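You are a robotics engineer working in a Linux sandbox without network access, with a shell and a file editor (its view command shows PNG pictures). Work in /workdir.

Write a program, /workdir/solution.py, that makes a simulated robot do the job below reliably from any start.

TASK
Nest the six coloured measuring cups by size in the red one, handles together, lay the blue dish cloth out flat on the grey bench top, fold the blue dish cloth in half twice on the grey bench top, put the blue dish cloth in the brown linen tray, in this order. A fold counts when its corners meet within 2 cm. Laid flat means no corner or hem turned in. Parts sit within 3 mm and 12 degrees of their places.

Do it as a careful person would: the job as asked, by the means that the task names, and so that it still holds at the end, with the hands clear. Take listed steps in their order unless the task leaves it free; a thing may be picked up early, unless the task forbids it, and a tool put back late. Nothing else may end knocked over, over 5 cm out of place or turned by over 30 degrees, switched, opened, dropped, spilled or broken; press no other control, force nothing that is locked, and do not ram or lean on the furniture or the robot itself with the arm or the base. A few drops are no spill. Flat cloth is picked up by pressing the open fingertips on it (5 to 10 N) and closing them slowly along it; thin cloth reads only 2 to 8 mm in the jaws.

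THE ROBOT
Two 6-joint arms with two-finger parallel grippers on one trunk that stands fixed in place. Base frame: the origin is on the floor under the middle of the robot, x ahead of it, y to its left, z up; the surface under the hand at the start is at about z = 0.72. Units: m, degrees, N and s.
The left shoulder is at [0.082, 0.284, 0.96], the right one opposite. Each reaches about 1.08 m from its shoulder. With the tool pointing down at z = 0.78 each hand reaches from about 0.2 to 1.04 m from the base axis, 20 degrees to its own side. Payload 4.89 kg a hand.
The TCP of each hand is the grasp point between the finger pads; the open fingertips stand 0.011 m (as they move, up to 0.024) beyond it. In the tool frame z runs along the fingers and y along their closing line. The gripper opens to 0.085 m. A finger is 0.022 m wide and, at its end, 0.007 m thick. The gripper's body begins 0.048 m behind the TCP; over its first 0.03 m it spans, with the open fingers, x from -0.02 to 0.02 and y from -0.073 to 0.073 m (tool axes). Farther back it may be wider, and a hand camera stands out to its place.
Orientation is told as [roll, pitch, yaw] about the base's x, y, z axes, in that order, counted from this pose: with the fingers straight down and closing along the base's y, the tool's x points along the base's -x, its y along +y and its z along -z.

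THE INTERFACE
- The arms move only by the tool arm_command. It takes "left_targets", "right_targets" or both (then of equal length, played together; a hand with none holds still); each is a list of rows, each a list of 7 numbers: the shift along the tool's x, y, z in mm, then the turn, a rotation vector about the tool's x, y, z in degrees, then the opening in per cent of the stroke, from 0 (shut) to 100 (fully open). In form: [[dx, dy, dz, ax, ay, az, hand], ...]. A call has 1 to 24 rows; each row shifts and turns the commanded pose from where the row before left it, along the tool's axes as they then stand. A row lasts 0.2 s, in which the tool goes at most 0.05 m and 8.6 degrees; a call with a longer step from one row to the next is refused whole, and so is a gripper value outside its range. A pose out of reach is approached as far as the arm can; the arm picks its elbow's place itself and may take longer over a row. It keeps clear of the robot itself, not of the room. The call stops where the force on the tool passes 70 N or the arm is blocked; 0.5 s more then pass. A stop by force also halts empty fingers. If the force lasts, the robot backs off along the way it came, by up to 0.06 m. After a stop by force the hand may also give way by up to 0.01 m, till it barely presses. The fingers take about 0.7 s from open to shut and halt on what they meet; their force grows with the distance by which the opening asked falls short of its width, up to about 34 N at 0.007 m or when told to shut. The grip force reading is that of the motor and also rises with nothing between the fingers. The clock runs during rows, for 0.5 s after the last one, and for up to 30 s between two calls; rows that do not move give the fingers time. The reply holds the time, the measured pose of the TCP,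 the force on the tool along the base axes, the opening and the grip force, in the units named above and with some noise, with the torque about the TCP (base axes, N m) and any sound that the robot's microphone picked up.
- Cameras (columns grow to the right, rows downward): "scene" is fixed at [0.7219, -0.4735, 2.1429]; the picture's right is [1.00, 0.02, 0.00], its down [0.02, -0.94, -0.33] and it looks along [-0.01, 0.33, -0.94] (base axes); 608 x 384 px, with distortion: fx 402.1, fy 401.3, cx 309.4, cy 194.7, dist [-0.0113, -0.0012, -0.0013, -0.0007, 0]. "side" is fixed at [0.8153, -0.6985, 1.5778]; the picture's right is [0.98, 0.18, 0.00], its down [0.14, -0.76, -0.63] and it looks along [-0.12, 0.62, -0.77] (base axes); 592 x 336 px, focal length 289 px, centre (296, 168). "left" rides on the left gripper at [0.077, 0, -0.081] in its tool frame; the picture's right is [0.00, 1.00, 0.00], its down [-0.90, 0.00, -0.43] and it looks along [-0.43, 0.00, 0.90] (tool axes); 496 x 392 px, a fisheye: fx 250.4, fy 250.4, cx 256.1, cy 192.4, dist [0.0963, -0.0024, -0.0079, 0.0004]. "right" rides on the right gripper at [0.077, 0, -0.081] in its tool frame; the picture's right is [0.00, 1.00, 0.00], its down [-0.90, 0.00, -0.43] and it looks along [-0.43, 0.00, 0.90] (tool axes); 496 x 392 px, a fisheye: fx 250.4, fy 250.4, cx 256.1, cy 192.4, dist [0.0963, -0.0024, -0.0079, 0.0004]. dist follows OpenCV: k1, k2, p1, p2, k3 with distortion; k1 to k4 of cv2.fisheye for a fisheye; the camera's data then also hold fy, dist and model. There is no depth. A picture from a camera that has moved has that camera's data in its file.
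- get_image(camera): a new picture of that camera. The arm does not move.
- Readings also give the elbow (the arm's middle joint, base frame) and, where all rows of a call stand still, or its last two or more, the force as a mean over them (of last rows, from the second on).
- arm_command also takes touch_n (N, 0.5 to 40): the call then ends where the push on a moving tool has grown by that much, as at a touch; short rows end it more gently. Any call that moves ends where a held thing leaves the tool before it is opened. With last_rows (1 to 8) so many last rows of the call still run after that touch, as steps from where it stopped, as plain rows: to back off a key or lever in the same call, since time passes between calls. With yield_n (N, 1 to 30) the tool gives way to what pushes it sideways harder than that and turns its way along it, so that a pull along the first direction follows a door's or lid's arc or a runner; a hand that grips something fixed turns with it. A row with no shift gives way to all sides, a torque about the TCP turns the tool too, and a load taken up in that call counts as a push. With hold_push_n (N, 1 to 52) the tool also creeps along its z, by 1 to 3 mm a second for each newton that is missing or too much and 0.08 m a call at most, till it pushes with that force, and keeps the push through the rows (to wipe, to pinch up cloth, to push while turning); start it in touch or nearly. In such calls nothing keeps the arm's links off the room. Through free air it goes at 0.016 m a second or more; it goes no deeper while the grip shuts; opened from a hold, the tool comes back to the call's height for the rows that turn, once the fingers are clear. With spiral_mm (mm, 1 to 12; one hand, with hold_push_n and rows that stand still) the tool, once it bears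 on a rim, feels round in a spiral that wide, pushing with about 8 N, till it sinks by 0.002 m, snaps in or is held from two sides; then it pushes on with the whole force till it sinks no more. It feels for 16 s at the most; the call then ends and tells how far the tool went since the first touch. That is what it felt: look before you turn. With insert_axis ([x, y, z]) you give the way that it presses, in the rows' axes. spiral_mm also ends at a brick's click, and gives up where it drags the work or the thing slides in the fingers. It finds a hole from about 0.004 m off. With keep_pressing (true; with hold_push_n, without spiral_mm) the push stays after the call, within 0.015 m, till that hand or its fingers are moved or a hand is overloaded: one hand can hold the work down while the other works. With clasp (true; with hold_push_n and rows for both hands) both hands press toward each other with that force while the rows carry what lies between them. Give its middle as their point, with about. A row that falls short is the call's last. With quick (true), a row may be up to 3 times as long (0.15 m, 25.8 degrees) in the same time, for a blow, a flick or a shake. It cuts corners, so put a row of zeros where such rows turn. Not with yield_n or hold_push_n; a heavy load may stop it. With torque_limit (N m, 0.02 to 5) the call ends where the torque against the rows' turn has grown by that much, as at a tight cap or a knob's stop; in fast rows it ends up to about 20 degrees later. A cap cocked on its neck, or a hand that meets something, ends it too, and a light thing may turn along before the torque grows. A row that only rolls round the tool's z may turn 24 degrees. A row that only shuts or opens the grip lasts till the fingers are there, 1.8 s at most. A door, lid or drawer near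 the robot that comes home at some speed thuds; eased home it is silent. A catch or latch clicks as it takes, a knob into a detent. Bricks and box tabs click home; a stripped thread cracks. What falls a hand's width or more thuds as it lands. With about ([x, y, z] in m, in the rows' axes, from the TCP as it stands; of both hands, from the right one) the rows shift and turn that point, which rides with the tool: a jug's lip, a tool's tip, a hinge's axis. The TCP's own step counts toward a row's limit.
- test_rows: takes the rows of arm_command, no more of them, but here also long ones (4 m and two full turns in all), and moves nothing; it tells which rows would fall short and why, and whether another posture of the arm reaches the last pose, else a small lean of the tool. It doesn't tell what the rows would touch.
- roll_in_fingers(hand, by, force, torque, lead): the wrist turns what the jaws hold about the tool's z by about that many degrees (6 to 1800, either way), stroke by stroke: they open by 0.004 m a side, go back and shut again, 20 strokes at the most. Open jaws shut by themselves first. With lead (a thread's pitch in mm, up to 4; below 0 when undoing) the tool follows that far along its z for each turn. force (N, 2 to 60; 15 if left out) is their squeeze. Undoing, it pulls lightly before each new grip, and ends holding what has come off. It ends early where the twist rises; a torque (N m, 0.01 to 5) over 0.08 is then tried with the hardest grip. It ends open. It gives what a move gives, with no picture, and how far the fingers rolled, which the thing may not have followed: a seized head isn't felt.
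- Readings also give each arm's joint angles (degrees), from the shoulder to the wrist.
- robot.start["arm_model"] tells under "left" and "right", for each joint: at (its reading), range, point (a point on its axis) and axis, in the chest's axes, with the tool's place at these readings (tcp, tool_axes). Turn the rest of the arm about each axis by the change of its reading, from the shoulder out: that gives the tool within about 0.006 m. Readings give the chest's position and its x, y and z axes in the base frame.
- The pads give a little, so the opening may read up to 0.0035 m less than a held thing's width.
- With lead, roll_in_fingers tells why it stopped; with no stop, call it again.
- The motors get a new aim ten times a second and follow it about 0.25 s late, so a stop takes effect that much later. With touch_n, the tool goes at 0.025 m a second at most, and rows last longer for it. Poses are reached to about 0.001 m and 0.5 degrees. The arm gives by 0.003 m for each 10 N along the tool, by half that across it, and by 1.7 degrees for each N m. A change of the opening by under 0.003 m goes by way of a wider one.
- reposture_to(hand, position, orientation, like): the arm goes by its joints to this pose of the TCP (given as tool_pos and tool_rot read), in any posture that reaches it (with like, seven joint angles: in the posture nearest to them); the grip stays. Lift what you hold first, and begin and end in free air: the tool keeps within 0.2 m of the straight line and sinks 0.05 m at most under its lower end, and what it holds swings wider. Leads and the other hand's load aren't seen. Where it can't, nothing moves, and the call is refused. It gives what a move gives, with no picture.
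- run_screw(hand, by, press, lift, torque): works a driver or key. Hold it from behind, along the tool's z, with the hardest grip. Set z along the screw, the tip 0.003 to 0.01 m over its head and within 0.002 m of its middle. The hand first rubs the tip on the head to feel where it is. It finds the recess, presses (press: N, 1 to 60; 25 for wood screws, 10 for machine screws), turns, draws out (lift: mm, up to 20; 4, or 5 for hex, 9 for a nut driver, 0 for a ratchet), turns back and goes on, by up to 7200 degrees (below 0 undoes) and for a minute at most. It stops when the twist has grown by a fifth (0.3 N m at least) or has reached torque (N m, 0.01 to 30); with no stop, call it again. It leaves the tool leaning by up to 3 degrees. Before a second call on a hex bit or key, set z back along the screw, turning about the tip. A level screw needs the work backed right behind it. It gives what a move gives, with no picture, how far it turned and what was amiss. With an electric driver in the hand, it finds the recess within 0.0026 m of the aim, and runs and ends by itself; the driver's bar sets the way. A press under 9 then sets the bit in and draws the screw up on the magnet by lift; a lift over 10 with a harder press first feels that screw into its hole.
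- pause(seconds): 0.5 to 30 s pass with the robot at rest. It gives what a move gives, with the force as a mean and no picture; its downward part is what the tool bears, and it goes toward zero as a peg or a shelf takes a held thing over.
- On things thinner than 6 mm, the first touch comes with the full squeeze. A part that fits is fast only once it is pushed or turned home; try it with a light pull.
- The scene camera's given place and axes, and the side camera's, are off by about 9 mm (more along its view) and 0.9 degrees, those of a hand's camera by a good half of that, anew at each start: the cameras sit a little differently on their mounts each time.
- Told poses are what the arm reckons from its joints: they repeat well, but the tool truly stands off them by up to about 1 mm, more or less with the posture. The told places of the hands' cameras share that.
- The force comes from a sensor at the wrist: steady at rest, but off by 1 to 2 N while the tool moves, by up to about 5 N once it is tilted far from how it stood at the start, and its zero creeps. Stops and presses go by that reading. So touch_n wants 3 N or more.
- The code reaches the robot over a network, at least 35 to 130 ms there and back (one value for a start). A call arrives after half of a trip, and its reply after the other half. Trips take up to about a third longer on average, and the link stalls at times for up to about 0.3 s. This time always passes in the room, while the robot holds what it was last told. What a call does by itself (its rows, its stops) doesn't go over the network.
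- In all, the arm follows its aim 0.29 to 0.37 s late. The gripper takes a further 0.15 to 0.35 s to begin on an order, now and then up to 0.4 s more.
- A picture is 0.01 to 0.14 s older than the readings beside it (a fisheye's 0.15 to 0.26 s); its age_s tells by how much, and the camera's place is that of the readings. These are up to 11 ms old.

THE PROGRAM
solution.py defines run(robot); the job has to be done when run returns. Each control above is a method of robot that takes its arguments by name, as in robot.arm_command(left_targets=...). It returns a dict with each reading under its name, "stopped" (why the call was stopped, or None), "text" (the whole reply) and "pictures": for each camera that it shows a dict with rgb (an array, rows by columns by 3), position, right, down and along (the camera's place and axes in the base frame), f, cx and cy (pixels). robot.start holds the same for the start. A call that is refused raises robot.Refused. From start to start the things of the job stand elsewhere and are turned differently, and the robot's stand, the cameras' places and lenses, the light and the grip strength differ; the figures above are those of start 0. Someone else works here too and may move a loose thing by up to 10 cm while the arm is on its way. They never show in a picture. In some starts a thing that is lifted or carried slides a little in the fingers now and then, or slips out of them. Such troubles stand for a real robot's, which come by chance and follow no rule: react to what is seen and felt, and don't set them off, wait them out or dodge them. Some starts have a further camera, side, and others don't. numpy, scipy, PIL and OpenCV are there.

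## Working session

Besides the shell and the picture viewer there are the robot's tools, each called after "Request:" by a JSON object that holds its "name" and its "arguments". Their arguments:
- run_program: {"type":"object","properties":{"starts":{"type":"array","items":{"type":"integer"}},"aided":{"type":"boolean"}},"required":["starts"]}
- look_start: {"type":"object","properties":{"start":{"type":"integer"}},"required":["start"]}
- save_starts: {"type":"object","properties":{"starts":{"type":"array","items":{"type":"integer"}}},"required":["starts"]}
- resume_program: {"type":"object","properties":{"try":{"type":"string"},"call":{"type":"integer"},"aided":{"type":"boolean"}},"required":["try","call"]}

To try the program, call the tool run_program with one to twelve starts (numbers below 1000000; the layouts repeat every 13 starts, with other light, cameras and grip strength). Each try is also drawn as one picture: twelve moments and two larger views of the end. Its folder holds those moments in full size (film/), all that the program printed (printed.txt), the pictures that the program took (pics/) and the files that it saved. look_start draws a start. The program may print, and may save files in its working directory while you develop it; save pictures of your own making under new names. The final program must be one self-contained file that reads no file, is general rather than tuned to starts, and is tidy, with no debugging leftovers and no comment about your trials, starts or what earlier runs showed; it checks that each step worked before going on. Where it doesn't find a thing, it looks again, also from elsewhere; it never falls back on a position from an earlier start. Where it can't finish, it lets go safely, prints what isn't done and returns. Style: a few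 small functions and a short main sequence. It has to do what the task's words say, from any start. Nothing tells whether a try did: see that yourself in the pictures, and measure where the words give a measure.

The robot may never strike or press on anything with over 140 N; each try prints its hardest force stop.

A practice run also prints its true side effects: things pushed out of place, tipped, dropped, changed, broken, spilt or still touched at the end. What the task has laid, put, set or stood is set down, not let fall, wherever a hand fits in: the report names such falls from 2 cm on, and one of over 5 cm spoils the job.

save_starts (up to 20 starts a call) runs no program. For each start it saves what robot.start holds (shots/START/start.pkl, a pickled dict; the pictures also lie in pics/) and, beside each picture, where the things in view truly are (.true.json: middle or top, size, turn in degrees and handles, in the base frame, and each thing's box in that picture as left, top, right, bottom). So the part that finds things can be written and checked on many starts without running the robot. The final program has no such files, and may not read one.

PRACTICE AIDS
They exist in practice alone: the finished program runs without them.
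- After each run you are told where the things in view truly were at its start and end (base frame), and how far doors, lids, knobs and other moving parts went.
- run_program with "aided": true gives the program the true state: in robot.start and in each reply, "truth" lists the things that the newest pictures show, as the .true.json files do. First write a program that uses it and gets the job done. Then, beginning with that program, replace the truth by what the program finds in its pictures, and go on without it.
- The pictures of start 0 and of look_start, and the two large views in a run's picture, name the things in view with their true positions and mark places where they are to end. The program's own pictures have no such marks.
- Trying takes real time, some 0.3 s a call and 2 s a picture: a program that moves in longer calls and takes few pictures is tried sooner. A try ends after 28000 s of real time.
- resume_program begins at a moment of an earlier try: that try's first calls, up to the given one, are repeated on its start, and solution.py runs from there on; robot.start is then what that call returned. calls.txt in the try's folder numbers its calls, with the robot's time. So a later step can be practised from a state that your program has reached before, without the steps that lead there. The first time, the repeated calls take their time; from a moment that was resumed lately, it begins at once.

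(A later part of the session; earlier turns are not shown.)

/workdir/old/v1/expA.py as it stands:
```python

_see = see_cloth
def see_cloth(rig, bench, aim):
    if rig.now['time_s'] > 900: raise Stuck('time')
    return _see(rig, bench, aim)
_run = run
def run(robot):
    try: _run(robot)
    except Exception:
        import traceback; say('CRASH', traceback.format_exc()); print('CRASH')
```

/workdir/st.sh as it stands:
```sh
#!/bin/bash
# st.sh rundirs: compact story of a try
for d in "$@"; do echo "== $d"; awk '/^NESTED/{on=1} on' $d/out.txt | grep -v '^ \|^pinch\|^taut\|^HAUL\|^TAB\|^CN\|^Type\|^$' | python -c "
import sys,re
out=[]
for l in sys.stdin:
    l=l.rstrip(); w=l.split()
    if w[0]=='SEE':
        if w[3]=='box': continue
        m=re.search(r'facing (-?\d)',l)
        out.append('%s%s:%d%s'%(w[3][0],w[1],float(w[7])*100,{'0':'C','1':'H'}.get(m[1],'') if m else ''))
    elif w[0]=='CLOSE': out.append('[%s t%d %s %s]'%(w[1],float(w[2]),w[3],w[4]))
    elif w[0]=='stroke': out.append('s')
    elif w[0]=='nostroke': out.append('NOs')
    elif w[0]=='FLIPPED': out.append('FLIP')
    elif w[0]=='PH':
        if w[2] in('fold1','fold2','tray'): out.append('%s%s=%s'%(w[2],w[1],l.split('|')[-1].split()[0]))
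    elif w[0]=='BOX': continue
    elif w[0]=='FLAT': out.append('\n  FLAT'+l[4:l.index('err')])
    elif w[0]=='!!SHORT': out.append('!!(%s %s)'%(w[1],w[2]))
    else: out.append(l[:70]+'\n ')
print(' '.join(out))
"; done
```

```bash
cd /workdir && cat src/main.py src/fold.py src/flat.py
```

```text
STEPS = ("nest the cups", "lay the cloth out flat", "fold it twice", "put it in the tray")


def do_job(rig):
    """Does the steps in their order, and tells after each how many stand done."""
    bench = Bench(rig)
    nest_cups(rig, bench)
    picky = True
    for _ in range(7):
        try:
            yield 1
            corners = lay_flat(rig, bench)
            yield 2
            square = fold_twice(rig, bench, corners, picky)
            yield 3
            put_in_tray(rig, bench, square)
            yield 4
            return
        except Spoilt as why:
            print(f"Once more, since {why}.")
            picky = not isinstance(why, Doubled)
            haul(rig, bench)
    raise Stuck("the cloth keeps coming undone")


def run(robot):
    rig, done = Rig(robot), 0
    try:
        for done in do_job(rig):
            pass
    except (Stuck, robot.Refused) as why:
        print(f"Stopped, since {why}. Not done: {', '.join(STEPS[done:])}.")
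    let_go(rig)
    rig.move({h: [(PARK[h], down(), None)] for h in HANDS})


Box = namedtuple("Box", "middle yaw depth width filled")
BITE_LEAN, LEAN = 30, 40               # of the hands when they bite a hem, and when they lay it down
OVERHANG, TAB = 0.026, 0.025           # how far a hem is slid over the bench's edge, and how deep the jaws take it
HEM_SPAN, STRIP_SPAN = 0.265, 0.108    # between the hands on an end of the open cloth, and of the cloth folded once
FOLDED = 0.158                         # the length of the cloth's blue part once it is folded in half
ONE_LAYER = 0.00225                    # the most that the jaws read on a single layer
PRESS_GAP = 0.018                      # fingers that press stay apart: shut ones would catch the cloth between their pads
TOW_HEIGHT, TRAIL = 0.085, 0.09        # of the hand that tows the folded cloth, and how far behind it the cloth's end drags


def outline_box(top, near=0.0):
    """The least rectangle round the cloth: its depth lies along the heading yaw, which is within 45 degrees of near."""
    yaw = near + wrap(4 * (cv2.minAreaRect(top.body[:, :2].astype(np.float32))[2] - near)) / 4
    spots = top.body @ turn(UP, yaw)
    low, high = np.percentile(spots, [0.1, 99.9], axis=0)
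    depth, width, _ = high - low + CELL
    return Box(turn(UP, yaw) @ (low + high) / 2, yaw, depth, width, top.area / (depth * width))


def after_slide(corners, start, by, end):
    """The corners once the cloth has been turned that far about the point start, and that has been slid to end."""
    return [c._replace(pos=turn(UP, by) @ level(c.pos - start) + end, hems=c.hems @ turn(UP, -by)) for c in corners]


def end_of(corners):
    """The middle and the yaw of an end of the cloth, by its left and right corner or, once folded, by its right one."""
    if len(corners) == 2:
        return (corners[0].pos + corners[1].pos) / 2, bearing(corners[0].pos - corners[1].pos) - 90
    yaw = wrap(4 * bearing(corners[0].hems[0])) / 4
    return corners[0].pos + (STRIP_SPAN / 2 + 0.03) * heading(yaw + 90), yaw


def slide(rig, points):
    """Presses on the cloth at the first waypoint and slides it through the others."""
    come_down(rig, points[0])
    rig.move({h: STILL * 7 + [(p[h][0] + 0.006 * UP, *p[h][1:]) for p in points[1:]] + STILL for h in points[0]},
             step=0.011, spin=5, hold_push_n=7)
    rig.move({h: [shifted(rig, h, 0.1 * UP)] for h in points[0]})


def slide_end(rig, middle, yaw, goal, inset, span=HEM_SPAN, facing=IN):
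    """Slides the cloth with both hands, pressing that far ahead of the middle of one end, till this lies square at the goal."""
    turn_in(rig, middle + inset * heading(yaw), yaw, facing, PRESS_GAP)
    slide(rig, [pair(point + inset * heading(way), way, span, facing, gap=PRESS_GAP)
                for point, way in ((middle, yaw), (goal, 0))])


def slide_folded(rig, places, gap=STROKE, height=0.004):
    """Presses on the folded cloth with the right hand at the first of these places and yaws, and slides it through the others."""
    slide(rig, [{"right": reached("right", level(place) + (BENCH_Z + height) * UP, down(yaw), gap)} for place, yaw in places])


def jaws_first(path):
    """The same waypoints, a row each, with the openings asked one row earlier: the fingers follow later than the arm."""
    return [(*now[:2], coming[2]) for now, coming in zip(path[:1] + path, path + path[-1:])] + STILL * 2


def bite(rig, hem, yaw, span, facing, lean, hands=HANDS, deeper=0.0):
    """Lifts the overhanging hem on the lower fingers, so that it lies along their pads, and shuts the jaws on it."""
    def at(depth, height, gap=0.08):
        across = np.cos(np.radians(lean)) * heading(yaw) + np.sin(np.radians(lean)) * UP
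        return pair(level(hem) + depth * heading(yaw) + (BENCH_Z + height) * UP + gap / 2 * across, yaw, span, facing, lean, gap)

    rig.move(together([at(0.05, 0.18), at(-0.016, 0.06), *[at(-0.016, -0.029)] * 2], hands))
    rig.move(together([at(0.012 + deeper, -0.029)], hands), step=0.008)
    path = [at(deeper + np.interp(gap, [0.028, 0.06], [0.024, 0.012]), np.interp(gap, [0.028, 0.08], [0.014, -0.029]), gap)
            for gap in np.linspace(0.08, 0, 21)]
    rig.move({h: jaws_first(points) for h, points in together(path, hands).items()})
    return holding(rig) == list(hands)


def slip_out(rig, back):
    """Opens the leaning hands with their lower fingers kept in place, and draws them out from under the cloth."""
    paths = {}
    for h in holding(rig):
        across = rig.rot(h)[:, 1] * np.sign(rig.rot(h)[2, 1])
        paths[h] = jaws_first([(rig.pos(h) + gap / 2 * across, None, gap) for gap in np.linspace(0.005, 0.04, 8)])
        paths[h] += [shifted(rig, h, 0.02 * across + shift) for shift in (back, 1.2 * back + 0.09 * UP)]
    rig.move(paths, step=0.012)


def drooping_corner(rig, bench, corner, end, length):
    """Where a corner that overhangs would lie if it were flat: that far from the other end of its side."""
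    side = unit(level(end.pos - (see_corner(rig, bench, corner) or corner).pos))
    across = np.sign(corner.hems[:, 1].sum()) * np.cross(UP, side)
    return corner._replace(pos=end.pos - length * side, hems=np.array([side, across]))


def hang_over(rig, bench, near, far, span, facing):
    """Slides the cloth till its near end overhangs the bench's edge; gives the near and the far corners there."""
    lengths, goal = [np.linalg.norm(a.pos - b.pos) for a, b in zip(near, far)], bench.at(bench.edge - OVERHANG)
    for _ in range(5):
        if near[0].pos[0] < bench.edge:
            far = [see_corner(rig, bench, corner) for corner in far]
            if None in far:
                break
            near = [drooping_corner(rig, bench, *side) for side in zip(near, far, lengths)]
        middle, yaw = end_of(near)
        if all(abs(corner.pos[0] - goal[0]) < 0.005 for corner in near) and abs(yaw) < 4:
            return near, far
        slide_end(rig, middle, yaw, goal, 0.06 if middle[0] > goal[0] - 0.003 else SIDE - 0.06, span, facing)
        near, far = after_slide(near, middle, -yaw, goal), after_slide(far, middle, -yaw, goal)
    raise Spoilt("the cloth can't be brought over the bench's edge")


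def take_end(rig, middle, yaw, span, facing):
    """Bites the overhanging end with both hands, lifts it and draws its hem straight; gives the hands' distance."""
    turn_in(rig, middle + 0.1 * heading(0), 0, facing, 0.065)
    if not (bite(rig, middle, yaw, span, facing, BITE_LEAN)
            and carry(rig, [pair(middle + 0.06 * heading(yaw) + 0.05 * UP, yaw, span, facing, BITE_LEAN)], 0.02)):
        raise Spoilt("the cloth's end isn't in both hands")
    return pull_taut(rig, span, 1.075 * span, 0.003)


def lay_over(rig, bench, span):
    """Lets the open cloth hang from its bitten hem and lays it out with its other face up."""
    path = [(0.07, 0.2, 10), (0.05, 0.37, 0), (-0.04, 0.36, 0), (-0.04, 0.27, 0), (0.11, 0.18, -15),
            (0.24, 0.06, -LEAN), *[(0.29, 0.011, -LEAN)] * 3]
    if not carry(rig, [pair(bench.at(bench.edge + x, height), 0, span, IN, lean) for x, height, lean in path], 0.03):
        raise Spoilt("the cloth has slipped from a hand")
    slip_out(rig, 0.04 * heading(0) + 0.01 * UP)


def fold(rig, bench, near, far, span, facing, slack, picky=False):
    """Lays the cloth's near end on the far corners, within that slack; gives the corners where they then lie."""
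    near, far = hang_over(rig, bench, near, far, span, facing)
    middle, yaw = end_of(near)
    span = take_end(rig, middle, yaw, span, facing)
    if picky and max(map(rig.width, HANDS)) > ONE_LAYER:
        lay_over(rig, bench, span)
        raise Doubled("the hem has rolled over in the jaws")
    if not carry(rig, [pair(middle + x * heading(yaw) + height * UP, yaw, span, facing, lean)
                       for x, height, lean in [(0.1, 0.16, 0), *[(0.18, 0.15, -22)] * 3]], 0.02):
        raise Spoilt("the cloth has slipped from a hand")
    far = [closer_corner(rig.view(hand), corner._replace(pos=corner.pos - 0.015 * heading(yaw)))
           for hand, corner in zip(HANDS[-len(far):], far)]
    if None in far:
        raise Spoilt("the far corners don't show")
    middle, yaw = end_of(far)
    path = [(0.1, 0.125, -30), (0.05, 0.085, -LEAN), (0.015, 0.045, -LEAN), *[(0, 0.011, -LEAN)] * 3]
    if not carry(rig, [pair(middle - (x + TAB) * heading(yaw) + height * UP, yaw, span, facing, lean)
                       for x, height, lean in path], 0.012):
        raise Spoilt("the cloth has slipped from a hand")
    slip_out(rig, 0.04 * heading(yaw) + 0.01 * UP)
    laid = [see_corner(rig, bench, corner, lambda view, spot: not dog_eared(view, spot)) for corner in far]
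    if None in laid or max(np.linalg.norm(a.pos - b.pos) for a, b in zip(laid, far)) > slack:
        raise Spoilt("the corners of a fold don't meet")
    return laid


def folded_box(rig, bench, aim, width, near=0.0):
    """The outline of the cloth, which has to be that of a tidy fold of this width."""
    top = see_cloth(rig, bench, aim)
    box = outline_box(top, near)
    if not (-0.022 < box.depth - FOLDED < 0.03 and -0.022 < box.width - width < 0.025 and box.filled > 0.85):
        raise Spoilt("the folded cloth is out of shape")
    return box


def fold_twice(rig, bench, ring, picky):
    """Folds the flat cloth in half, turns it, and folds it in half again; gives its outline's box."""
    ring = sorted(ring, key=lambda corner: corner.pos[0])
    near, far = (sorted(end, key=lambda corner: -corner.pos[1]) for end in (ring[:2], ring[2:]))
    corners = fold(rig, bench, near, far, HEM_SPAN, IN, 0.012, picky)
    folded_box(rig, bench, bench.at(bench.edge + 0.2), SIDE)
    middle, yaw = end_of(corners)
    middle, goal = middle - SIDE / 4 * heading(yaw), bench.at(bench.edge + SIDE / 2 - OVERHANG + 0.004)
    slide_folded(rig, [(middle, yaw), (bench.at(middle[0]), yaw), (bench.at(middle[0]), -92), (goal, -92)])
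    far, near = after_slide(corners, middle, -90 - yaw, goal)
    fold(rig, bench, [near], [far], STRIP_SPAN, OUT, 0.016)
    return folded_box(rig, bench, bench.at(bench.edge + 0.2), FOLDED)


def near_side(rig, square):
    """The middle of the folded cloth's near side, from straight above it."""
    ahead = heading(square.yaw)
    side = square.middle - square.depth / 2 * ahead
    body = quarter_points(rig.look("right", side, 0.27), box_corners(square)[1])
    along, across, _ = ((body - side) @ turn(UP, square.yaw)).T
    return side + np.percentile(along[np.abs(across) < 0.05], 0.5) * ahead


def take_folded(rig, bench, square):
    """Presses the folded cloth's crease flat, slides it over the bench's edge and bites it; gives the middle of its open end."""
    side, crease = near_side(rig, square), np.array([bench.edge - 0.036, bench.board[1] - 0.145, BENCH_Z])
    slide_folded(rig, [(side + 0.016 * heading(square.yaw), square.yaw)], PRESS_GAP, 0.008)
    slide_folded(rig, [(place + SIDE / 4 * heading(yaw), yaw) for place, yaw in ((side, square.yaw), (crease, 0))])
    rig.move({"right": [pair(crease + [0.1, 0, 0.25], 0, 0, IN, gap=0.065)["right"]]})
    if not bite(rig, crease, 0, 0, IN, LEAN, ["right"], 0.014):
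        raise Spoilt("the folded cloth isn't in the hand")
    return crease + (SIDE / 2 + 0.004) * heading(0)


def towing_path(tray, start):
    """The waypoints of the hand that swings the folded cloth round its end at start, and tows it in an arc into the tray."""
    way = bearing(tray.middle - start)
    way += wrap(4 * (tray.yaw - way)) / 4
    chord = level(tray.middle - start) - 0.17 * heading(way)
    bend = wrap(way - bearing(chord))
    ends = [(start, yaw) for yaw in np.arange(-180, way - 2 * bend, 10)]
    ends += [(start + turn(UP, bend * (t - 1)) @ chord * t * np.sinc(bend * t / 180) / np.sinc(bend / 180), way - 2 * bend * (1 - t))
             for t in np.linspace(0, 1, 16)]
    places = [(end + TRAIL * heading(yaw) + TOW_HEIGHT * UP, yaw) for end, yaw in ends]
    places.insert(0, (start - 0.118 * heading(0) + 0.05 * UP, -180))
    places += [(level(tray.middle) + x * heading(way) + (BENCH_Z + height) * UP, way)
               for x, height in ((0, TOW_HEIGHT), (0.028, 0.06), *[(0.042, 0.017)] * 3)]
    return [pair(place, yaw + 180, 0, IN, LEAN) for place, yaw in places], way


def stacked(view, corner):
    """Whether the top corner of the folded cloth lies flat, and no layer under it sticks out far."""
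    offsets = (quarter_points(view, corner) - corner.pos) @ corner.hems.T
    return np.percentile(offsets[offsets.max(axis=1) < 0.04], 0.3) > -0.016 and not dog_eared(view, corner)


def put_in_tray(rig, bench, square):
    """Tows the folded cloth over the tray's rim and lays it inside. Its end stays on the ground, which keeps its layers together."""
    end = take_folded(rig, bench, square)
    path, way = towing_path(bench.tray, end)
    if not carry(rig, path, 0.012, ["right"]):
        raise Spoilt("the folded cloth has slipped from the hand")
    slip_out(rig, 0.022 * heading(way) + 0.035 * UP)
    square = folded_box(rig, bench, bench.tray.middle, FOLDED, way)
    if np.abs((square.middle - bench.tray.middle) @ turn(UP, way))[:2].max() > 0.028:
        raise Spoilt("the folded cloth lies on the tray's rim")
    if not see_corner(rig, bench, box_corners(square)[0], stacked):
        raise Spoilt("the corners have come apart on the way to the tray")


FLAP = 0.024                           # what is turned in by more than this is out of a stroke's reach
Fault = namedtuple("Fault", "pos inward depth")       # where the cloth's outline may be a fold, and how much is missing there


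def box_corners(box):
    """The near left, near right, far right and far left corner of a box."""
    hems = [np.array([a * heading(box.yaw), b * heading(box.yaw + 90)]) for a, b in ((1, -1), (1, 1), (-1, 1), (-1, -1))]
    return [Spot(box.middle - np.array([box.depth, box.width]) / 2 @ both, both, None, 0) for both in hems]


def short_chords(body, box):
    """Both ends of the lines across the cloth that are too short."""
    for yaw, station in itertools.product((box.yaw, box.yaw + 90), np.linspace(-0.135, 0.135, 5)):
        along, across, _ = ((body - box.middle) @ turn(UP, yaw)).T
        chord = along[np.abs(across - station) < 0.004]
        low, high = chord.min(initial=0), chord.max(initial=0)
        if high - low < SIDE - 0.0115:
            for end, way in ((low, 1), (high, -1)):
                yield Fault(box.middle + turn(UP, yaw) @ [end, station, 0], way * heading(yaw), SIDE - high + low)


def survey(rig, bench, box):
    """Looks closely at the four quarters of the open cloth; gives its corners and the places where it may be turned in."""
    ring, tips, body = [], [], []
    for corner in box_corners(box):
        view = rig.look(bench.nearer_hand(corner.pos), corner.pos + 0.04 * corner.hems.sum(axis=0), 0.27)
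        body.append(quarter_points(view, corner))
        corner = closer_corner(view, corner) or corner
        offsets, inward = (body[-1] - corner.pos) @ corner.hems.T, unit(corner.hems.sum(axis=0))
        if corner.fit < 0.8:
            corner = corner._replace(pos=corner.pos + offsets[offsets.max(axis=1) < 0.065].min(axis=0, initial=0.03) @ corner.hems)
        depth = ((body[-1] - corner.pos) @ inward).min(initial=0.06)
        ring.append(corner)
        tips.append(Fault(corner.pos + depth * inward, inward, max(depth, 0.01 * (corner.kind is None))))
    kinds = [corner.kind for corner in ring]
    least = 0.0075 if kinds.count(0) == kinds.count(1) == 2 else 0.005
    faults = list(short_chords(np.vstack(body), box)) + [tip for tip in tips if tip.depth > least]
    return ring, faults


def stroke_out(rig, bench, fault):
    """Pins the cloth with one finger and sweeps the other outward just above it, which turns back what stands up there."""
    pin, hand = fault.pos + (fault.depth + 0.02) * fault.inward, bench.nearer_hand(fault.pos)
    for stroke in np.minimum(2 * fault.depth + np.array([0.03, 0.018]), STROKE):
        for _, (_, rot, _) in pinch_axes(hand, Grip(pin, fault.inward, stroke, fault.inward), -45 * OUTWARD[hand], bench):
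            rot = turn(np.cross(UP, fault.inward), 2.5) @ rot
            inner = rot[:, 1] * np.sign(rot[:, 1] @ fault.inward)
            path = [(tip_pose(pin - gap / 2 * inner, rot, gap), rot, gap) for gap in np.linspace(0.008, stroke, 13)]
            rig.go(other(hand), PARK[other(hand)], down())
            come_down(rig, {hand: path[0]})
            rig.move({hand: STILL * 4 + jaws_first([(pos + 0.006 * UP, rot, gap) for pos, rot, gap in path])}, hold_push_n=5)
            return rig.move({hand: [shifted(rig, hand, 0.1 * UP)]})


def turn_over(rig, bench, ring):
    """Bites the near hem at the bench's edge and lays the cloth out with its other face up."""
    hem = bench.at(bench.edge - OVERHANG)
    slide_end(rig, *end_of(ring[:2]), hem, 0.06)
    lay_over(rig, bench, take_end(rig, hem, 0, HEM_SPAN, IN))


def lies_open(top, least):
    box = outline_box(top)
    return top.area > least * SIDE ** 2 and box.filled > 0.87 and max(box.depth, box.width) < SIDE + 0.035


def stripes_ahead(top):
    """Whether the stripes run away from the robot. The second crease then lies along them, and holds the layers best in a tow."""
    return np.abs(np.diff(top.soft, axis=1)).sum() > np.abs(np.diff(top.soft, axis=0)).sum()


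def wants_side(top):
    """Whether the open cloth should be hung by a side: to let a flap there trail and unroll, or to turn its stripes ahead."""
    box = outline_box(top)
    narrower = box.depth - box.width - (0.008 if stripes_ahead(top) else -0.008)
    return narrower > 0 if abs(narrower) > 0.022 else not stripes_ahead(top)


def touch_up(rig, bench, top):
    """Strokes out what is turned in, on either face of the open cloth; gives its corners if that makes it flat."""
    left, turns = np.inf, 0
    for _ in range(16):
        box = outline_box(top)
        if top.body[:, 0].min() < bench.edge + 0.016:
            slide_end(rig, *end_of(box_corners(box)[:1:-1]), bench.at(bench.edge + SIDE + 0.03), -0.06)
        else:
            ring, faults = survey(rig, bench, box)
            depths = [fault.depth for fault in faults]
            if max(depths, default=0) < (0.0095 if left < np.inf else 0.001):
                return ring
            if any(fault.depth > FLAP and abs(fault.inward[1]) > 0.9 for fault in faults):
                return None
            if sum(depths) < 0.75 * left and max(depths) < FLAP:
                left = sum(depths)
                for fault in sorted(faults, key=lambda fault: -fault.pos[1]):
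                    stroke_out(rig, bench, fault)
            elif turns < 3 and ring[0].fit * ring[1].fit > 0.7:
                left, turns = np.inf, turns + 1
                turn_over(rig, bench, ring)
            else:
                return None
        top = see_cloth(rig, bench, bench.at(bench.edge + 0.2))
        if not lies_open(top, 0.8):
            return None


def lay_flat(rig, bench):
    """Hangs and lays the cloth, by ever better holds, till it lies flat; gives its corners."""
    missed, released, hem, best = [], [], None, 0
    for _ in range(24):
        top = see_cloth(rig, bench, bench.at(bench.edge + 0.22))
        sideways = wants_side(top) if lies_open(top, 0.8 if hem is None else 0.93) else None
        if stripes_ahead(top) and not sideways and lies_open(top, 0.935 if top.area > 1.02 * best else 0.8):
            if ring := touch_up(rig, bench, top):
                return ring
            top, best, sideways = see_cloth(rig, bench, bench.at(bench.edge + 0.22)), 0, True
        best = max(best, top.area)
        # A hem that has just been let go of may lie rolled over, and its fold then looks like the hem itself.
        corners = [c._replace(fit=c.fit - 0.05 * any(np.linalg.norm(c.pos - p) < 0.1 for p in released)) for c in find_corners(top)]
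        holds = [*corner_holds(corners), *hem_holds(top, corners), *tip_holds(top, corners)]
        plan = choose_plan(holds, bench, missed, released, hem, sideways)
        failed, released = open_further(rig, bench, plan) if plan else (fetch(rig, bench, top, missed), [])
        missed, hem = (missed + failed, hem) if failed else ([], plan and plan.hold.hem)
    raise Stuck("the cloth isn't laid flat")
```

```bash
cd /workdir && ./st.sh runs/063_*
```

```text
== runs/063_start255
NESTED 178.4
  p0:19H p1:49H p2:74C p3:87H p4:77C o5:96 [#34 t365 wbbw ok] 
  FLAT [332, 335, 330, 334] 0.728  fold1#48=4 fold2#55=12 SIDE [0.583, -0.048] box 0 true [-0.002, -0.0]
  DROOP [[5.0, -21.0], [9.0, -18.0]]
  tray#60=30 INTRAY [-0.001, 0.001]
  STACKED #61 True
 
== runs/063_start256
NESTED 171.7
  p0:16H p1:50C p2:50C p3:93C o4:94 [#34 t303 bwwb ok] 
  FLAT [327, 332, 327, 330] 0.73  fold1#48=11 fold2#57=11 SIDE [0.568, -0.036] box -7 true [0.001, 0.008]
  DROOP [[3.0, -7.0], [11.0, -3.0]]
  tray#62=11 INTRAY [-0.008, 0.0]
  STACKED #63 True
 
== runs/063_start257
NESTED 169.7
  p0:16H p1:42H p2:64C o3:95 [#33 t304 bwwb c14,c14,c14,c14,t11] s s s s s o4:94 [#38 t373 bwwb ok] 
  FLAT [331, 331, 320, 323] 0.736  fold1#52=6 fold2#59=19 SIDE [0.674, -0.059] box -11 true [0.001, 0.003]
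  DROOP [[4.0, -5.0], [5.0, -2.0]]
  tray#64=19 INTRAY [0.003, -0.001]
  STACKED #65 True
 
== runs/063_start258
NESTED 167.7
  p0:18H p1:37H p2:44H p3:77C o4:95 [#32 t345 wbbw ok] 
  FLAT [335, 329, 338, 331] 0.731  fold1#46=3 fold2#53=13 SIDE [0.684, -0.051] box -3 true [-0.002, -0.002]
  DROOP [[3.0, -11.0], [3.0, -13.0]]
  tray#58=11 INTRAY [0.015, 0.014]
  STACKED #59 True
 
== runs/063_start259
NESTED 164.0
  p0:19H p1:47H p2:79C p3:96C o4:96 [#31 t314 wbbw ok] 
  FLAT [331, 335, 331, 333] 0.732  fold1#49=5 fold2#58=8 SIDE [0.575, -0.03] box 0 true [-0.001, 0.001]
  DROOP [[2.0, -9.0], [5.0, -8.0]]
  tray#63=7 INTRAY [-0.013, 0.009]
  STACKED #64 True
 
== runs/063_start260
NESTED 169.4
  p0:18H p1:38H p2:38H !!(left 263.8) !!(right 263.8) p3:25H !!(left 303.8) !!(right 303.8) p4:25H p5:27H !!(left 363.1) !!(right 363.1) p6:20H p7:28H p8:34H p9:72C p10:93C o11:95 [#49 t592 wbbw t7] s o12:95 [#54 t618 wbbw ok] 
  FLAT [330, 329, 328, 328] 0.73  EAR #66
  EAR #67
  SPOILT the corners of a fold don't meet 682.6
  p13:48C p14:45C p15:46C p16:47H !!(left 797.8) !!(right 797.8) p17:47C o18:94 [#75 t852 wbbw ok] 
  FLAT [332, 331, 319, 330] 0.735  SPOILT the cloth's end isn't in both hands 913.5
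  p19:38H !!(left 977.9) !!(right 977.9) p20:33H p21:89C p22:93C o23:92 [#93 t1107 wbbw c12,c12,c12,c12,c16,c16,c13,c13,c14,c14] s s s s s s s s s s o24:92 [#98 t1210 wbbw c15,c15,c17,c17,c14,c14] s s s s s s o25:92 [#103 t1278 wbbw c18,c18,c19,c19,c12,c12] FLIP
== runs/063_start261
NESTED 157.1
  p0:19H p1:48H p2:79C o3:96 [#29 t266 bwwb ok] 
  FLAT [332, 333, 327, 336] 0.73  fold1#43=5 fold2#50=8 SIDE [0.575, -0.071] box -9 true [0.001, 0.002]
  DROOP [[2.0, -6.0], [5.0, -2.0]]
  tray#55=9 INTRAY [0.0, -0.002]
  STACKED #56 True
 
== runs/063_start262
NESTED 186.6
  p0:20H p1:36H p2:79C p3:91C p4:93H o5:84 [#35 t379 bwwb c30,c30,c34,c34,c32,c32,c32,c32,c32,c32] FLIP o6:95 [#41 t451 bwwb ok] 
  FLAT [334, 331, 337, 337] 0.729  fold1#55=5 fold2#62=9 SIDE [0.576, 0.056] box -8 true [-0.001, 0.005]
  DROOP [[3.0, -3.0], [7.0, 0.0]]
  tray#67=7 INTRAY [0.0, -0.005]
  STACKED #68 True
 
== runs/063_start263
NESTED 177.6
  p0:20H p1:37H p2:40H p3:67H p4:70H p5:77C p6:95H o7:86 [#38 t453 wbbw c14,c14,c27,c27,c46,c46,c31,c31,c16,c16,c12,c12] FLIP o8:97 [#44 t526 wbbw t10] s o9:96 [#49 t552 wbbw t9] 
  FLAT [338, 332, 328, 334] 0.735  fold1#63=3 fold2#70=9 SIDE [0.628, 0.021] box 0 true [-0.002, -0.001]
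  DROOP [[4.0, -13.0], [4.0, -14.0]]
  tray#75=11 INTRAY [0.002, 0.001]
  STACKED #76 True
 
== runs/063_start264
NESTED 147.9
  p0:19H !!(left 164.1) !!(right 164.1) p1:64H p2:84H p3:88C p4:95H p5:79C o6:96 [#35 t370 bwwb ok] 
  FLAT [333, 335, 335, 329] 0.73  fold1#49=3 fold2#60=8 SIDE [0.665, -0.021] box -7 true [0.001, 0.003]
  DROOP [[4.0, -9.0], [6.0, -10.0]]
  tray#65=25 INTRAY [-0.011, -0.005]
  STACKED #66 True
 
== runs/063_start265
NESTED 160.8
  p0:19H p1:47H p2:82C o3:95 [#30 t293 bwwb t9] s o4:95 [#35 t322 bwwb ok] 
  FLAT [329, 331, 333, 330] 0.731  fold1#49=3 EAR #55
  EAR #56
  SPOILT the corners of a fold don't meet 443.0
  p6:21H p7:46H p8:83C p9:93C o10:95 [#62 t589 bwwb ok] 
  FLAT [336, 332, 322, 333] 0.73  fold1#76=5 EAR #82
  EAR #83
  SPOILT the corners of a fold don't meet 710.5
  p12:21H p13:47H p14:84C o15:96 [#89 t842 bwwb ok] 
  FLAT [334, 332, 330, 329] 0.729  FLIP SPOILT the hem has rolled over in the jaws 898.5
  p16:93C o17:94 [#100 t955 bwwb ok] 
  FLAT [318, 335, 324, 313] 0.73  fold1#118=23 fold2#125=26 SIDE [0.675, -0.059] box -14 true [0.002, 0.002]
  DROOP [[4.0, -5.0], [4.0, -8.0]]
  tray#130=8 INTRAY [-0.001, 0.004]
  STACKED #131 True
 
== runs/063_start266
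NESTED 168.1
  p0:17H p1:48H p2:83C o3:94 [#30 t287 bwwb ok] 
  FLAT [331, 327, 330, 332] 0.734  fold1#48=8 fold2#55=19 SIDE [0.527, 0.025] box -9 true [0.0, 0.004]
  DROOP [[5.0, -12.0], [6.0, 3.0]]
  tray#60=18 INTRAY [-0.008, 0.004]
  STACKED #61 True
 
```

```bash
cd /workdir && for s in 255 264 257 266 260 265; do echo == $s; grep '^PH\|^EAR\|^STACKED\|^INTRAY\|^SPOILT\|^DROOP\|^SIDE\|^TAB' runs/063_start$s/out.txt | cut -c1-200; done
```

```text
== 255
TAB 1 True [1.9, 1.9] 402.9
PH #42 bit1   -282   -4  75 | -286   -3  76 | 295 [1.9, 1.9] 0.797 405.9
PH #45 laid1    -7   -2  31 |  -10    0  33 | 34 [1.9, 1.9] 0.754 414.7
PH #48 fold1     4    0   1 |    2   -3   1 | 4 [39.7, 40.0] 0.728 430.0
TAB 2 True [2.8, 2.8] 463.1
PH #51 bit2    141   -8   2 |  142   -4   1 | -140    5  65 | -142    6  72 | 293 [2.8, 2.8] 0.792 465.8
PH #53 laid2     7   -3   2 |    7    1   1 |  -10    1  27 |   -6    2  29 | 31 [2.8, 2.8] 0.749 474.2
PH #55 fold2     3   -2   3 |    3    2   1 |   -7   -1   6 |    1    1   5 | 12 [40.3, 40.0] 0.737 486.1
SIDE [0.583, -0.048] box 0 true [-0.002, -0.0]
PH #57 slid      4   -2   3 |    3    2   1 |   -7    0   6 |    1    1   5 | 12 [40.3, 65.1] 0.732 506.5
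DROOP [[5.0, -21.0], [9.0, -18.0]]
TAB T True [40.3, 12.4] 517.6
PH #58 taken     3   -2   3 |    3    2   1 |   -7    0   6 |    1    1   6 | 12 [40.3, 12.4] 0.759 517.6
PH #59 laidT     0   -1   8 |   17    3   6 |  -14   -2  10 |   -3    1  10 | 31 [40.3, 11.5] 0.761 536.3
PH #60 tray      1   -1   8 |   16    3   6 |  -13   -2  10 |   -3    0  10 | 30 [40.3, 40.0] 0.755 544.2
INTRAY [-0.001, 0.001]
STACKED #61 True
== 264
TAB 1 True [2.0, 2.0] 406.9
PH #43 bit1   -288   -3  70 | -296   -2  65 | 303 [2.0, 2.0] 0.791 409.9
PH #46 laid1   -19   -1  33 |  -15    1  31 | 38 [2.0, 2.0] 0.754 418.4
PH #49 fold1    -1    0   3 |    2    0   1 | 3 [40.0, 40.0] 0.726 433.9
TAB 2 True [2.7, 3.2] 498.4
PH #56 bit2    141   -2   5 |  144   -2   1 | -143    3  71 | -141    2  71 | 295 [2.7, 3.2] 0.791 501.0
PH #58 laid2     8   -3   5 |   11   -3   1 |  -10    3  33 |  -10    2  31 | 39 [2.7, 3.2] 0.753 509.2
PH #60 fold2     0   -2   2 |    3   -1   1 |   -2    2   6 |   -2    2   4 | 8 [40.4, 40.0] 0.736 520.6
SIDE [0.665, -0.021] box -7 true [0.001, 0.003]
PH #62 slid      0   -2   2 |    3   -1   1 |   -3    2   6 |   -2    2   4 | 8 [40.4, 65.2] 0.731 539.6
DROOP [[4.0, -9.0], [6.0, -10.0]]
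TAB T True [40.4, 13.2] 550.2
PH #63 taken     0   -2   2 |    3   -1   1 |   -2    2   6 |   -2    2   4 | 8 [40.4, 13.2] 0.756 550.2
PH #64 laidT     6    0   7 |    5    0   6 |  -18   -4  10 |    6    4  11 | 25 [40.4, 3.6] 0.764 576.4
PH #65 tray      6    0   7 |    5    0   6 |  -18   -4  10 |    6    4  10 | 25 [40.4, 40.0] 0.747 584.4
INTRAY [-0.011, -0.005]
STACKED #66 True
== 257
TAB 1 True [2.0, 2.0] 410.8
PH #46 bit1   -285   -6  75 | -280   -3  73 | 294 [2.0, 2.0] 0.796 413.9
PH #49 laid1   -16   -4  38 |  -14   -4  34 | 41 [2.0, 2.0] 0.759 422.7
PH #52 fold1     6   -2   0 |    1   -1   1 | 6 [40.3, 40.3] 0.734 438.0
TAB 2 True [3.3, 2.6] 471.0
PH #55 bit2    141   -4   1 |  143    2   1 | -142    3  68 | -142    1  71 | 293 [3.3, 2.6] 0.792 473.5
PH #57 laid2     8   -2   1 |   10    5   1 |  -10   -1  30 |   -9   -2  29 | 36 [3.3, 2.6] 0.752 481.9
PH #59 fold2     1   -2   1 |    3    4   1 |   -4    0  18 |    1   -3   9 | 19 [40.3, 39.9] 0.738 494.4
SIDE [0.674, -0.059] box -11 true [0.001, 0.003]
PH #61 slid      1   -1   1 |    3    5   1 |   -4    0  18 |    1   -3   9 | 19 [40.3, 65.3] 0.738 514.8
DROOP [[4.0, -5.0], [5.0, -2.0]]
TAB T True [40.3, 6.9] 525.8
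PH #62 taken     1   -2   1 |    3    4   1 |   -5    1  18 |    1   -4   8 | 19 [40.3, 6.9] 0.758 525.8
PH #63 laidT     3   -1   7 |    1    1   6 |   -6    2  23 |    1   -2  13 | 19 [40.3, 5.9] 0.763 543.6
PH #64 tray      4   -1   7 |    1    1   6 |   -6    1  23 |    1   -1  13 | 19 [40.3, 40.3] 0.743 551.5
INTRAY [0.003, -0.001]
STACKED #65 True
== 266
TAB 1 True [2.1, 2.1] 346.0
PH #42 bit1   -287   -6  76 | -285  -11  69 | 296 [2.1, 2.1] 0.797 348.8
PH #45 laid1   -12   -3  33 |   -9  -11  28 | 35 [2.1, 2.1] 0.754 357.7
PH #48 fold1     0   -1   2 |   -1   -4   7 | 8 [40.1, 39.5] 0.73 372.8
TAB 2 True [2.9, 2.9] 404.9
PH #51 bit2    141   -2   3 |  142   -4   1 | -142    3  68 | -142    3  71 | 293 [2.9, 2.9] 0.795 407.4
PH #53 laid2     6   -1   3 |    7   -2   1 |   -7    2  29 |   -5    2  29 | 32 [2.9, 2.9] 0.754 416.1
PH #55 fold2     1   -1   3 |    2   -1   1 |   -5    3  18 |    3    0   4 | 19 [40.5, 40.5] 0.744 428.0
SIDE [0.527, 0.025] box -9 true [0.0, 0.004]
PH #57 slid      0   -1   3 |    2   -1   1 |   -6    3  17 |    2    0   4 | 18 [40.5, 65.2] 0.737 448.2
DROOP [[5.0, -12.0], [6.0, 3.0]]
TAB T True [40.5, 6.5] 458.8
PH #58 taken     1   -1   3 |    2   -2   1 |   -6    2  17 |    2    0   4 | 18 [40.5, 6.5] 0.757 458.8
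PH #59 laidT     2   -2   7 |    1   -3   6 |   -6    4  22 |    4    1   8 | 19 [40.5, 4.7] 0.764 474.6
PH #60 tray      2   -2   7 |    0   -3   6 |   -6    4  22 |    4    1   8 | 18 [40.5, 40.5] 0.744 482.6
INTRAY [-0.008, 0.004]
STACKED #61 True
== 260
TAB 1 True [2.0, 2.0] 656.4
PH #62 bit1   -272  -15  80 | -284   -7  65 | 291 [2.0, 2.0] 0.802 659.4
PH #65 laid1   -17   -1  31 |  -13    1  27 | 35 [2.0, 2.0] 0.757 668.3
EAR #66
EAR #67
SPOILT the corners of a fold don't meet 682.6
TAB 1 False [0.0, 2.0] 913.5
SPOILT the cloth's end isn't in both hands 913.5
TAB None True [2.0, 2.0] 1301.5
== 265
TAB 1 True [1.9, 1.9] 360.0
PH #43 bit1   -286   -7  73 | -283   -4  64 | 295 [1.9, 1.9] 0.794 363.0
PH #46 laid1   -20   -2  36 |  -13   -3  19 | 41 [1.9, 1.9] 0.757 372.0
PH #49 fold1     2   -1   0 |    1   -2   2 | 3 [40.0, 40.3] 0.73 387.4
TAB 2 True [2.9, 2.6] 420.3
PH #52 bit2    142   -2   1 |  144    0   1 | -142    1  72 | -142    2  74 | 295 [2.9, 2.6] 0.794 423.0
PH #54 laid2     7   -2   1 |    8    0   1 |   -9    1  34 |   -7    2  35 | 37 [2.9, 2.9] 0.756 431.6
EAR #55
EAR #56
SPOILT the corners of a fold don't meet 443.0
TAB 1 True [1.9, 1.9] 627.3
PH #70 bit1   -288   -3  74 | -284    0  65 | 297 [1.9, 1.9] 0.795 630.3
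PH #73 laid1   -22   -3  36 |  -14   -2  22 | 42 [1.9, 1.9] 0.757 639.4
PH #76 fold1     1   -2   1 |    2   -3   4 | 5 [40.0, 40.0] 0.731 654.7
TAB 2 True [2.9, 2.9] 688.0
PH #79 bit2    140   -3   2 |  143   -2   1 | -141    2  69 | -143    3  74 | 295 [2.9, 2.9] 0.794 690.6
PH #81 laid2     7   -1   2 |    8    1   1 |   -9    0  31 |   -7    1  33 | 35 [2.9, 2.9] 0.753 699.2
EAR #82
EAR #83
SPOILT the corners of a fold don't meet 710.5
TAB 1 True [1.9, 2.6] 880.7
PH #97 bit1   -285   -5  74 | -267   10  46 | 294 [1.9, 2.6] 0.795 883.5
SPOILT the hem has rolled over in the jaws 898.5
TAB 1 True [1.6, 1.9] 1017.4
PH #112 bit1   -274   26  63 | -283   10  76 | 293 [1.6, 1.9] 0.797 1020.4
PH #115 laid1    -2   20  27 |  -16    3  37 | 40 [1.6, 1.9] 0.758 1029.6
PH #118 fold1    17   16   1 |    0    2   3 | 23 [40.3, 40.0] 0.73 1045.3
TAB 2 True [2.6, 2.6] 1079.2
PH #121 bit2    145  -10   3 |  129    6   1 | -137    0  74 | -136    3  74 | 291 [2.6, 2.6] 0.794 1082.0
PH #123 laid2    11   -7   7 |   -6    9   1 |   -3   -3  36 |   -2    1  36 | 37 [2.6, 2.9] 0.756 1090.6
PH #125 fold2     3   -5   1 |  -14   11   1 |    5   -5   6 |    8   -2   6 | 26 [40.3, 40.3] 0.735 1102.8
SIDE [0.675, -0.059] box -14 true [0.002, 0.002]
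PH #127 slid      3   -5   1 |  -14   11   1 |    3   -5   6 |    8   -1   6 | 26 [40.3, 65.3] 0.734 1123.7
DROOP [[4.0, -5.0], [4.0, -8.0]]
TAB T True [40.3, 6.1] 1134.5
PH #128 taken     3   -5   1 |  -13   11   1 |    4   -5   6 |    8   -1   6 | 25 [40.3, 6.1] 0.756 1134.5
PH #129 laidT     1    0   7 |   -1   -1   6 |   -3    0  11 |    3    2  11 | 7 [40.3, 4.5] 0.765 1153.2
PH #130 tray      0    0   7 |   -1   -2   6 |   -3    0  11 |    4    2  11 | 8 [40.3, 40.0] 0.741 1162.4
INTRAY [-0.001, 0.004]
STACKED #131 True
```

```bash
cd /workdir && cat src/dbg.py src/expA.py
```

```text
import pickle, time
LOG = []
def say(*a):
    with open('out.txt', 'a') as f:
        print(*[np.round(x, 4).tolist() if isinstance(x, (np.ndarray, float)) else x for x in a], file=f)
def cloth(arms):
    for th in getattr(arms, 'shot', arms.now).get('truth', []):
        if th['name'] == 'blue dish cloth':
            return th
def thing(arms, name):
    for th in getattr(arms, 'shot', {}).get('truth', []) + arms.robot.start.get('truth', []):
        if th['name'] == name:
            return th
def keep(entry):
    LOG.append(entry)
    with open('log.pkl', 'ab') as f:
        pickle.dump(entry, f)
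def snap(arms, cam, tag):
    if cam not in HANDS and cam not in arms.robot.start['pictures']: return
    arms.picture(cam)
    keep((tag, cam, {**arms.now, **arms.shot}))
    c = cloth(arms)
    say('pic', len(LOG) - 1, tag, cam, arms.now['time_s'], c and (c['own_corners'], c['lies_open'], c['top_z']))
    return c
_move = Arms.move
def _checked(self, paths, *a, **k):
    s = _move(self, paths, *a, **k)
    for h, path in paths.items():
        goal = [p for p, _, _ in path if p is not None]
        if 'touch_n' not in k and (s or (goal and 'hold_push_n' not in k and np.linalg.norm(goal[-1] - self.pos(h)) > 0.012)):
            say('!!SHORT', h, self.now['time_s'], np.array(goal[-1] if goal else [0]), self.pos(h), s, self.width(h), self.force(h))
    return s
Arms.move = _checked
NPIC = [0]
def sides(c):
    oc = np.array(c['own_corners'])
    return (np.linalg.norm(oc - np.roll(oc, 1, 0), axis=1) * 1000).round().astype(int).tolist()
def gaps(c):
    c = np.array(c['own_corners']); return sorted(int(round(1000 * np.linalg.norm(c[i] - c[j]))) for i, j in itertools.combinations(range(4), 2))
def shown(top, corners, plan, tag, points=()):
    rig = RIG[0]; im = RIG[1].sample(top.points)[:, :, ::-1].astype(np.float32)
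    im = np.clip(im * min(2.2, 225 / np.percentile(im, 98)), 0, 255).astype(np.uint8)
    px = lambda q: tuple(int(round(a)) for a in ((q - top.origin)[1::-1] / CELL))
    for k in corners:
        cv2.putText(im, '%d' % (k.fit * 100), px(k.pos), 0, 0.38, (0, 0, 0), 1)
    c = cloth(rig)
    for k in (c['own_corners'] if c else []): cv2.circle(im, px(np.array(k)), 2, (0, 0, 255), -1)
    for h, g in (plan.grips if plan else {}).items():
        s = start_of(g); cv2.line(im, px(s - g.inward * g.gap / 2), px(s + g.inward * g.gap / 2), (0, 255, 255) if h == 'left' else (0, 128, 255), 2)
    for p in points: cv2.circle(im, px(p), 2, (0, 255, 0), -1)
    cv2.imwrite('top_%02d_%s.png' % (NPIC[0], tag), im[20:-20, 20:-20])
    say('SEE', NPIC[0], '#%d' % (len(LOG) - 1), tag, 't', rig.now['time_s'], 'area %.3f' % (top.area / SIDE ** 2), [int(k.fit * 100) for k in corners],
        c and ('open', c['lies_open'], sides(c) if tag in ('p', 'open') else gaps(c), c['top_z']),
        plan and 'plan facing %d yaw %d span %.3f/%.3f away %d' % (plan.facing, plan.yaw, plan.span, plan.hold.length, plan.away))
    NPIC[0] += 1
RIG = []
_view = Rig.view
def _logged(self, hand):
    v = _view(self, hand)
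    RIG[:] = [self, v]
    keep(('view', hand, {**self.now, **self.shot, 'mount': self.mount[hand]}))
    return v
Rig.view = _logged
def told(rig, bench):
    b, tr, bo = (thing(rig, n) for n in ('grey bench top', 'linen tray', 'drying board'))
    say('BENCH', bench.edge, bench.lane, bench.tray.middle, bench.tray.yaw, bench.board,
        b and tr and bo and ('err', round(bench.edge - b['top'][0] + 0.345, 3), (bench.tray.middle - tr['top']).round(3).tolist(), round(bench.board[1] - bo['centre'][1] + 0.125, 3)))
def fresh(robot):
    """For resumed tries."""
    robot.start = {**robot.start, **robot.pause(seconds=0.5)}
    rig = Rig.__new__(Rig); Arms.__init__(rig, robot)
    rig.mount = {h: (np.zeros(6), 9) for h in HANDS}
    rig.move({h: [(PARK[h], down(), STROKE)] + STILL * 2 for h in HANDS})
    for h in HANDS: rig.view(h)
    robot.start['pictures'] = {}
    return rig
def fake_nest(rig, bench):
    bench.nest = [Cup('red', bench.board + [0.03, 0.047, 0.088], turn(UP, 90))]
def true_bench(rig):
    b = Bench.__new__(Bench); top, tr, bo = (thing(rig, n) for n in ('grey bench top', 'linen tray', 'drying board'))
    b.edge = top['top'][0] - 0.345; b.tray = Tray(np.array(tr['top']), wrap(4 * tr['yaw']) / 4)
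    b.board = np.array([bo['centre'][0], bo['centre'][1] - 0.125, 0.72]); fake_nest(rig, b)
    return b
REC = {}

def boxed(top, box, tag, points=()):
    shown(top, [], None, tag, points); c = cloth(RIG[0])
    say('BOX', tag, box.middle[:2].round(3), 'yaw %.1f depth %.3f width %.3f filled %.2f' % box[1:], c and c['own_corners'])

ORDER = [0, 1, 2, 3]
def true_corners():
    for e in LOG[::-1]:
        for t in e[2].get('truth', []):
            if t['name'] == 'blue dish cloth': return np.array(t['own_corners']), t
def set_order(ring):
    if not LOG or true_corners() is None: return
    oc, c = true_corners(); near, far = np.argsort(oc[:, 0]).reshape(2, 2)
    near = near[np.argsort(oc[near, 1])]; far = far[np.argsort(oc[far, 1])]
    ORDER[:] = [near[1], far[1], far[0], near[0]]
    say('FLAT', sides(c), c['top_z'], 'err', np.round([(k.pos - oc[np.linalg.norm(oc - k.pos, axis=1).argmin()])[:2] * 1000 for k in ring]).astype(int).tolist())
def phase(rig, tag, yaw=0.0, cam=None):
    """Layers L1..L4 along the heading yaw (u), across it (v), and up."""
    if cam: rig.picture(cam); keep((tag, cam, {**rig.now, **rig.shot}))
    if true_corners() is None: return
    oc, c = true_corners(); oc = oc[ORDER]; w = [round(rig.width(h) * 1000, 1) for h in HANDS]
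    if tag[-1] == '1':
        r = (np.array([oc[0] - oc[1], oc[3] - oc[2]]) @ turn(UP, yaw) * 1000).round().astype(int); worst = np.linalg.norm(r, axis=1).max()
    else:
        r = ((oc - level(oc.mean(0)) - 0.72 * UP) @ turn(UP, yaw) * 1000).round().astype(int); worst = gaps(c)[-1]
    say('PH #%d' % (len(LOG) - 1), '%-6s' % tag, ' '.join('%4d %4d %3d |' % tuple(v) for v in r), '%d' % worst, w, c['top_z'], rig.now['time_s'])

def seen(spots, tag):
    if true_corners() is None: return
    oc = true_corners()[0]; out = []
    for k in spots:
        if k is None: out.append('None'); continue
        d = (k.pos - oc)[:, :2]; near = d[np.linalg.norm(d, axis=1) < max(0.025, np.linalg.norm(d, axis=1).min() + 1e-6)]
        out.append('%s yaw %.1f fit %.2f err %s' % (k.pos[:2].round(3), wrap(4 * bearing(k.hems[0])) / 4, k.fit, (near * 1000).round().astype(int).tolist()))
    say('CN #%d' % (len(LOG) - 1), tag, *out)

def tabs(rig, tag, hands=HANDS):
    """Corners near the hands: how far behind the lower fingertip, and how far off its pad."""
    rig.picture(hands[-1]); keep((tag, hands[-1], {**rig.now, **rig.shot}))
    if true_corners() is None: return
    oc = true_corners()[0][ORDER]; out = []
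    for i, c in enumerate(oc):
        h = min(hands, key=lambda h: np.linalg.norm(rig.pos(h) - c)); r = rig.rot(h); n = r[:, 1] * np.sign(r[2, 1]); g = rig.width(h)
        d = c - (rig.pos(h) + tip_reach(min(g, STROKE)) * r[:, 2] - g / 2 * n)
        if np.linalg.norm(d) < 0.06: out.append('L%d s %3d off %3d side %3d z %3d |' % (i + 1, *np.round([-d @ r[:, 2] * 1000, d @ n * 1000, abs(d @ r[:, 0]) * 1000, c[2] * 1000 - 720])))
    say('TAB #%d' % (len(LOG) - 1), '%-5s' % tag, *out, [round(rig.width(h) * 1000, 1) for h in hands])


def hook(name, before=None, after=None, owner=None):
    G = hook.__globals__; f = getattr(owner, name) if owner else G[name]
    def g(*a, **k):
        if before: before(*a, **k)
        r = f(*a, **k)
        if after: after(r, *a, **k)
        return r
    setattr(owner, name, g) if owner else G.__setitem__(name, g)
ST = dict(top=None, corners=[], fold='1')
T = lambda rig: rig.now['time_s']
hook('nest_cups', lambda rig, bench: told(rig, bench), lambda r, rig, bench: say('NESTED', T(rig)))
hook('seated', None, lambda r, s, name: say('seated', name, r, T(s.rig)), Nester)
hook('push_handle', lambda s, cup, by: say('PUSH', cup.name, by, T(s.rig)), None, Nester)
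hook('stand_up', lambda s, cup: say('stand', cup.name, T(s.rig)), None, Nester)
hook('release', lambda s: say('TRY', s.held and s.held.name, s.rig.width('left'), T(s.rig)), None, Nester)
hook('see_cloth', None, lambda r, *a: ST.update(top=r))
hook('corner_holds', lambda corners: ST.update(corners=corners))
hook('choose_plan', None, lambda r, *a: shown(ST['top'], ST['corners'], r, 'p'))
hook('pinch', None, lambda r, rig, shifts: say('pinch', r, [rig.width(h) for h in shifts], T(rig)))
hook('pull_taut', None, lambda r, rig, span, *a: say('taut', span, r, rig.now['stopped']))
hook('fetch', lambda rig, *a: say('FETCH', T(rig)))
hook('haul', lambda rig, *a: say('HAUL', holding(rig), T(rig)))
def _surveyed(r, rig, bench, box):
    ring, faults = r; tc = true_corners()
    say('CLOSE #%d' % (len(LOG) - 4), T(rig), ''.join('-bw'[0 if k.kind is None else k.kind + 1] for k in ring),
        ','.join('%s%d' % ('t' if abs(wrap(4 * (bearing(f.inward) - box.yaw))) > 90 else 'c', f.depth * 1000) for f in faults) or 'ok',
        '|', tc and (sides(tc[1]), tc[1]['top_z'], [int(1000 * np.linalg.norm((tc[0] - k.pos)[:, :2], axis=1).min()) for k in ring]))
hook('survey', lambda *a: shown(ST['top'], [], None, 'open'), _surveyed)
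hook('stroke_out', lambda rig, bench, f: say('stroke', f.pos[:2].round(3), round(bearing(f.inward)), f.depth, T(rig)))
hook('turn_over', lambda *a: ST.update(fold=None))
hook('lay_over', lambda *a: ST.update(fold=None), lambda r, rig, *a: say('FLIPPED', T(rig)))
hook('fold_twice', lambda rig, bench, ring, *a: set_order(ring))
hook('fold', lambda rig, bench, near, *a: ST.update(fold=str(3 - len(near))))
hook('see_corner', None, lambda r, *a: seen([r], 'corner'))
def _bitten(r, rig, *a):
    say('TAB', ST['fold'], r, [round(rig.width(h) * 1000, 2) for h in HANDS], T(rig))
hook('bite', None, _bitten)
hook('take_end', None, lambda r, rig, *a: ST['fold'] and phase(rig, 'bit' + ST['fold'], 0, 'right'))
hook('slip_out', lambda rig, back: ST['fold'] and phase(rig, 'laid' + ST['fold'], (bearing(back) + 180) * (ST['fold'] == 'T'), 'right'))
hook('take_folded', lambda *a: ST.update(fold='T'), lambda r, rig, *a: phase(rig, 'taken', 0, 'right'))
_folded_box = folded_box
def folded_box(rig, bench, aim, width, near=0.0):
    try: return _folded_box(rig, bench, aim, width, near)
    finally:
        boxed(ST['top'], outline_box(ST['top'], near), 'box'); phase(rig, 'tray' if ST['fold'] == 'T' else 'fold' + ST['fold'], near + 180 * (ST['fold'] == 'T'))
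        if ST['fold'] == 'T': say('INTRAY', ((outline_box(ST['top'], near).middle - bench.tray.middle) @ turn(UP, near))[:2].round(3))
def _spoilt(self, why): Stuck.__init__(self, why); say('SPOILT', why, RIG and T(RIG[0]))
Spoilt.__init__ = _spoilt
hook('dog_eared', None, lambda r, *a: r and say('EAR #%d' % (len(LOG) - 1)))
hook('stacked', None, lambda r, *a: say('STACKED #%d' % (len(LOG) - 1), r))
def _side(r, rig, square):
    tc = true_corners()
    if tc: say('SIDE', r[:2].round(3), 'box %d' % (1000 * (r - square.middle + square.depth / 2 * heading(square.yaw)) @ heading(square.yaw)), 'true', np.sort((np.array(tc[1]['corners']) - r) @ heading(square.yaw))[:2].round(3))
hook('near_side', None, _side)
def _before_bite(rig, hem, *a):
    if ST['fold'] == 'T':
        phase(rig, 'slid', 0, 'right'); tc = true_corners()
        if tc: c = np.array(tc[1]['corners']); say('DROOP', ((c[np.argsort(c[:, 0])[:2]] - hem)[:, [0, 2]] * 1000).round().tolist())
hook('bite', _before_bite)

_see = see_cloth
def see_cloth(rig, bench, aim):
    if rig.now['time_s'] > 1300: raise Stuck('time')
    return _see(rig, bench, aim)
_run = run
def run(robot):
    try: _run(robot)
    except Exception:
        import traceback; say('CRASH', traceback.format_exc()); print('CRASH')
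```

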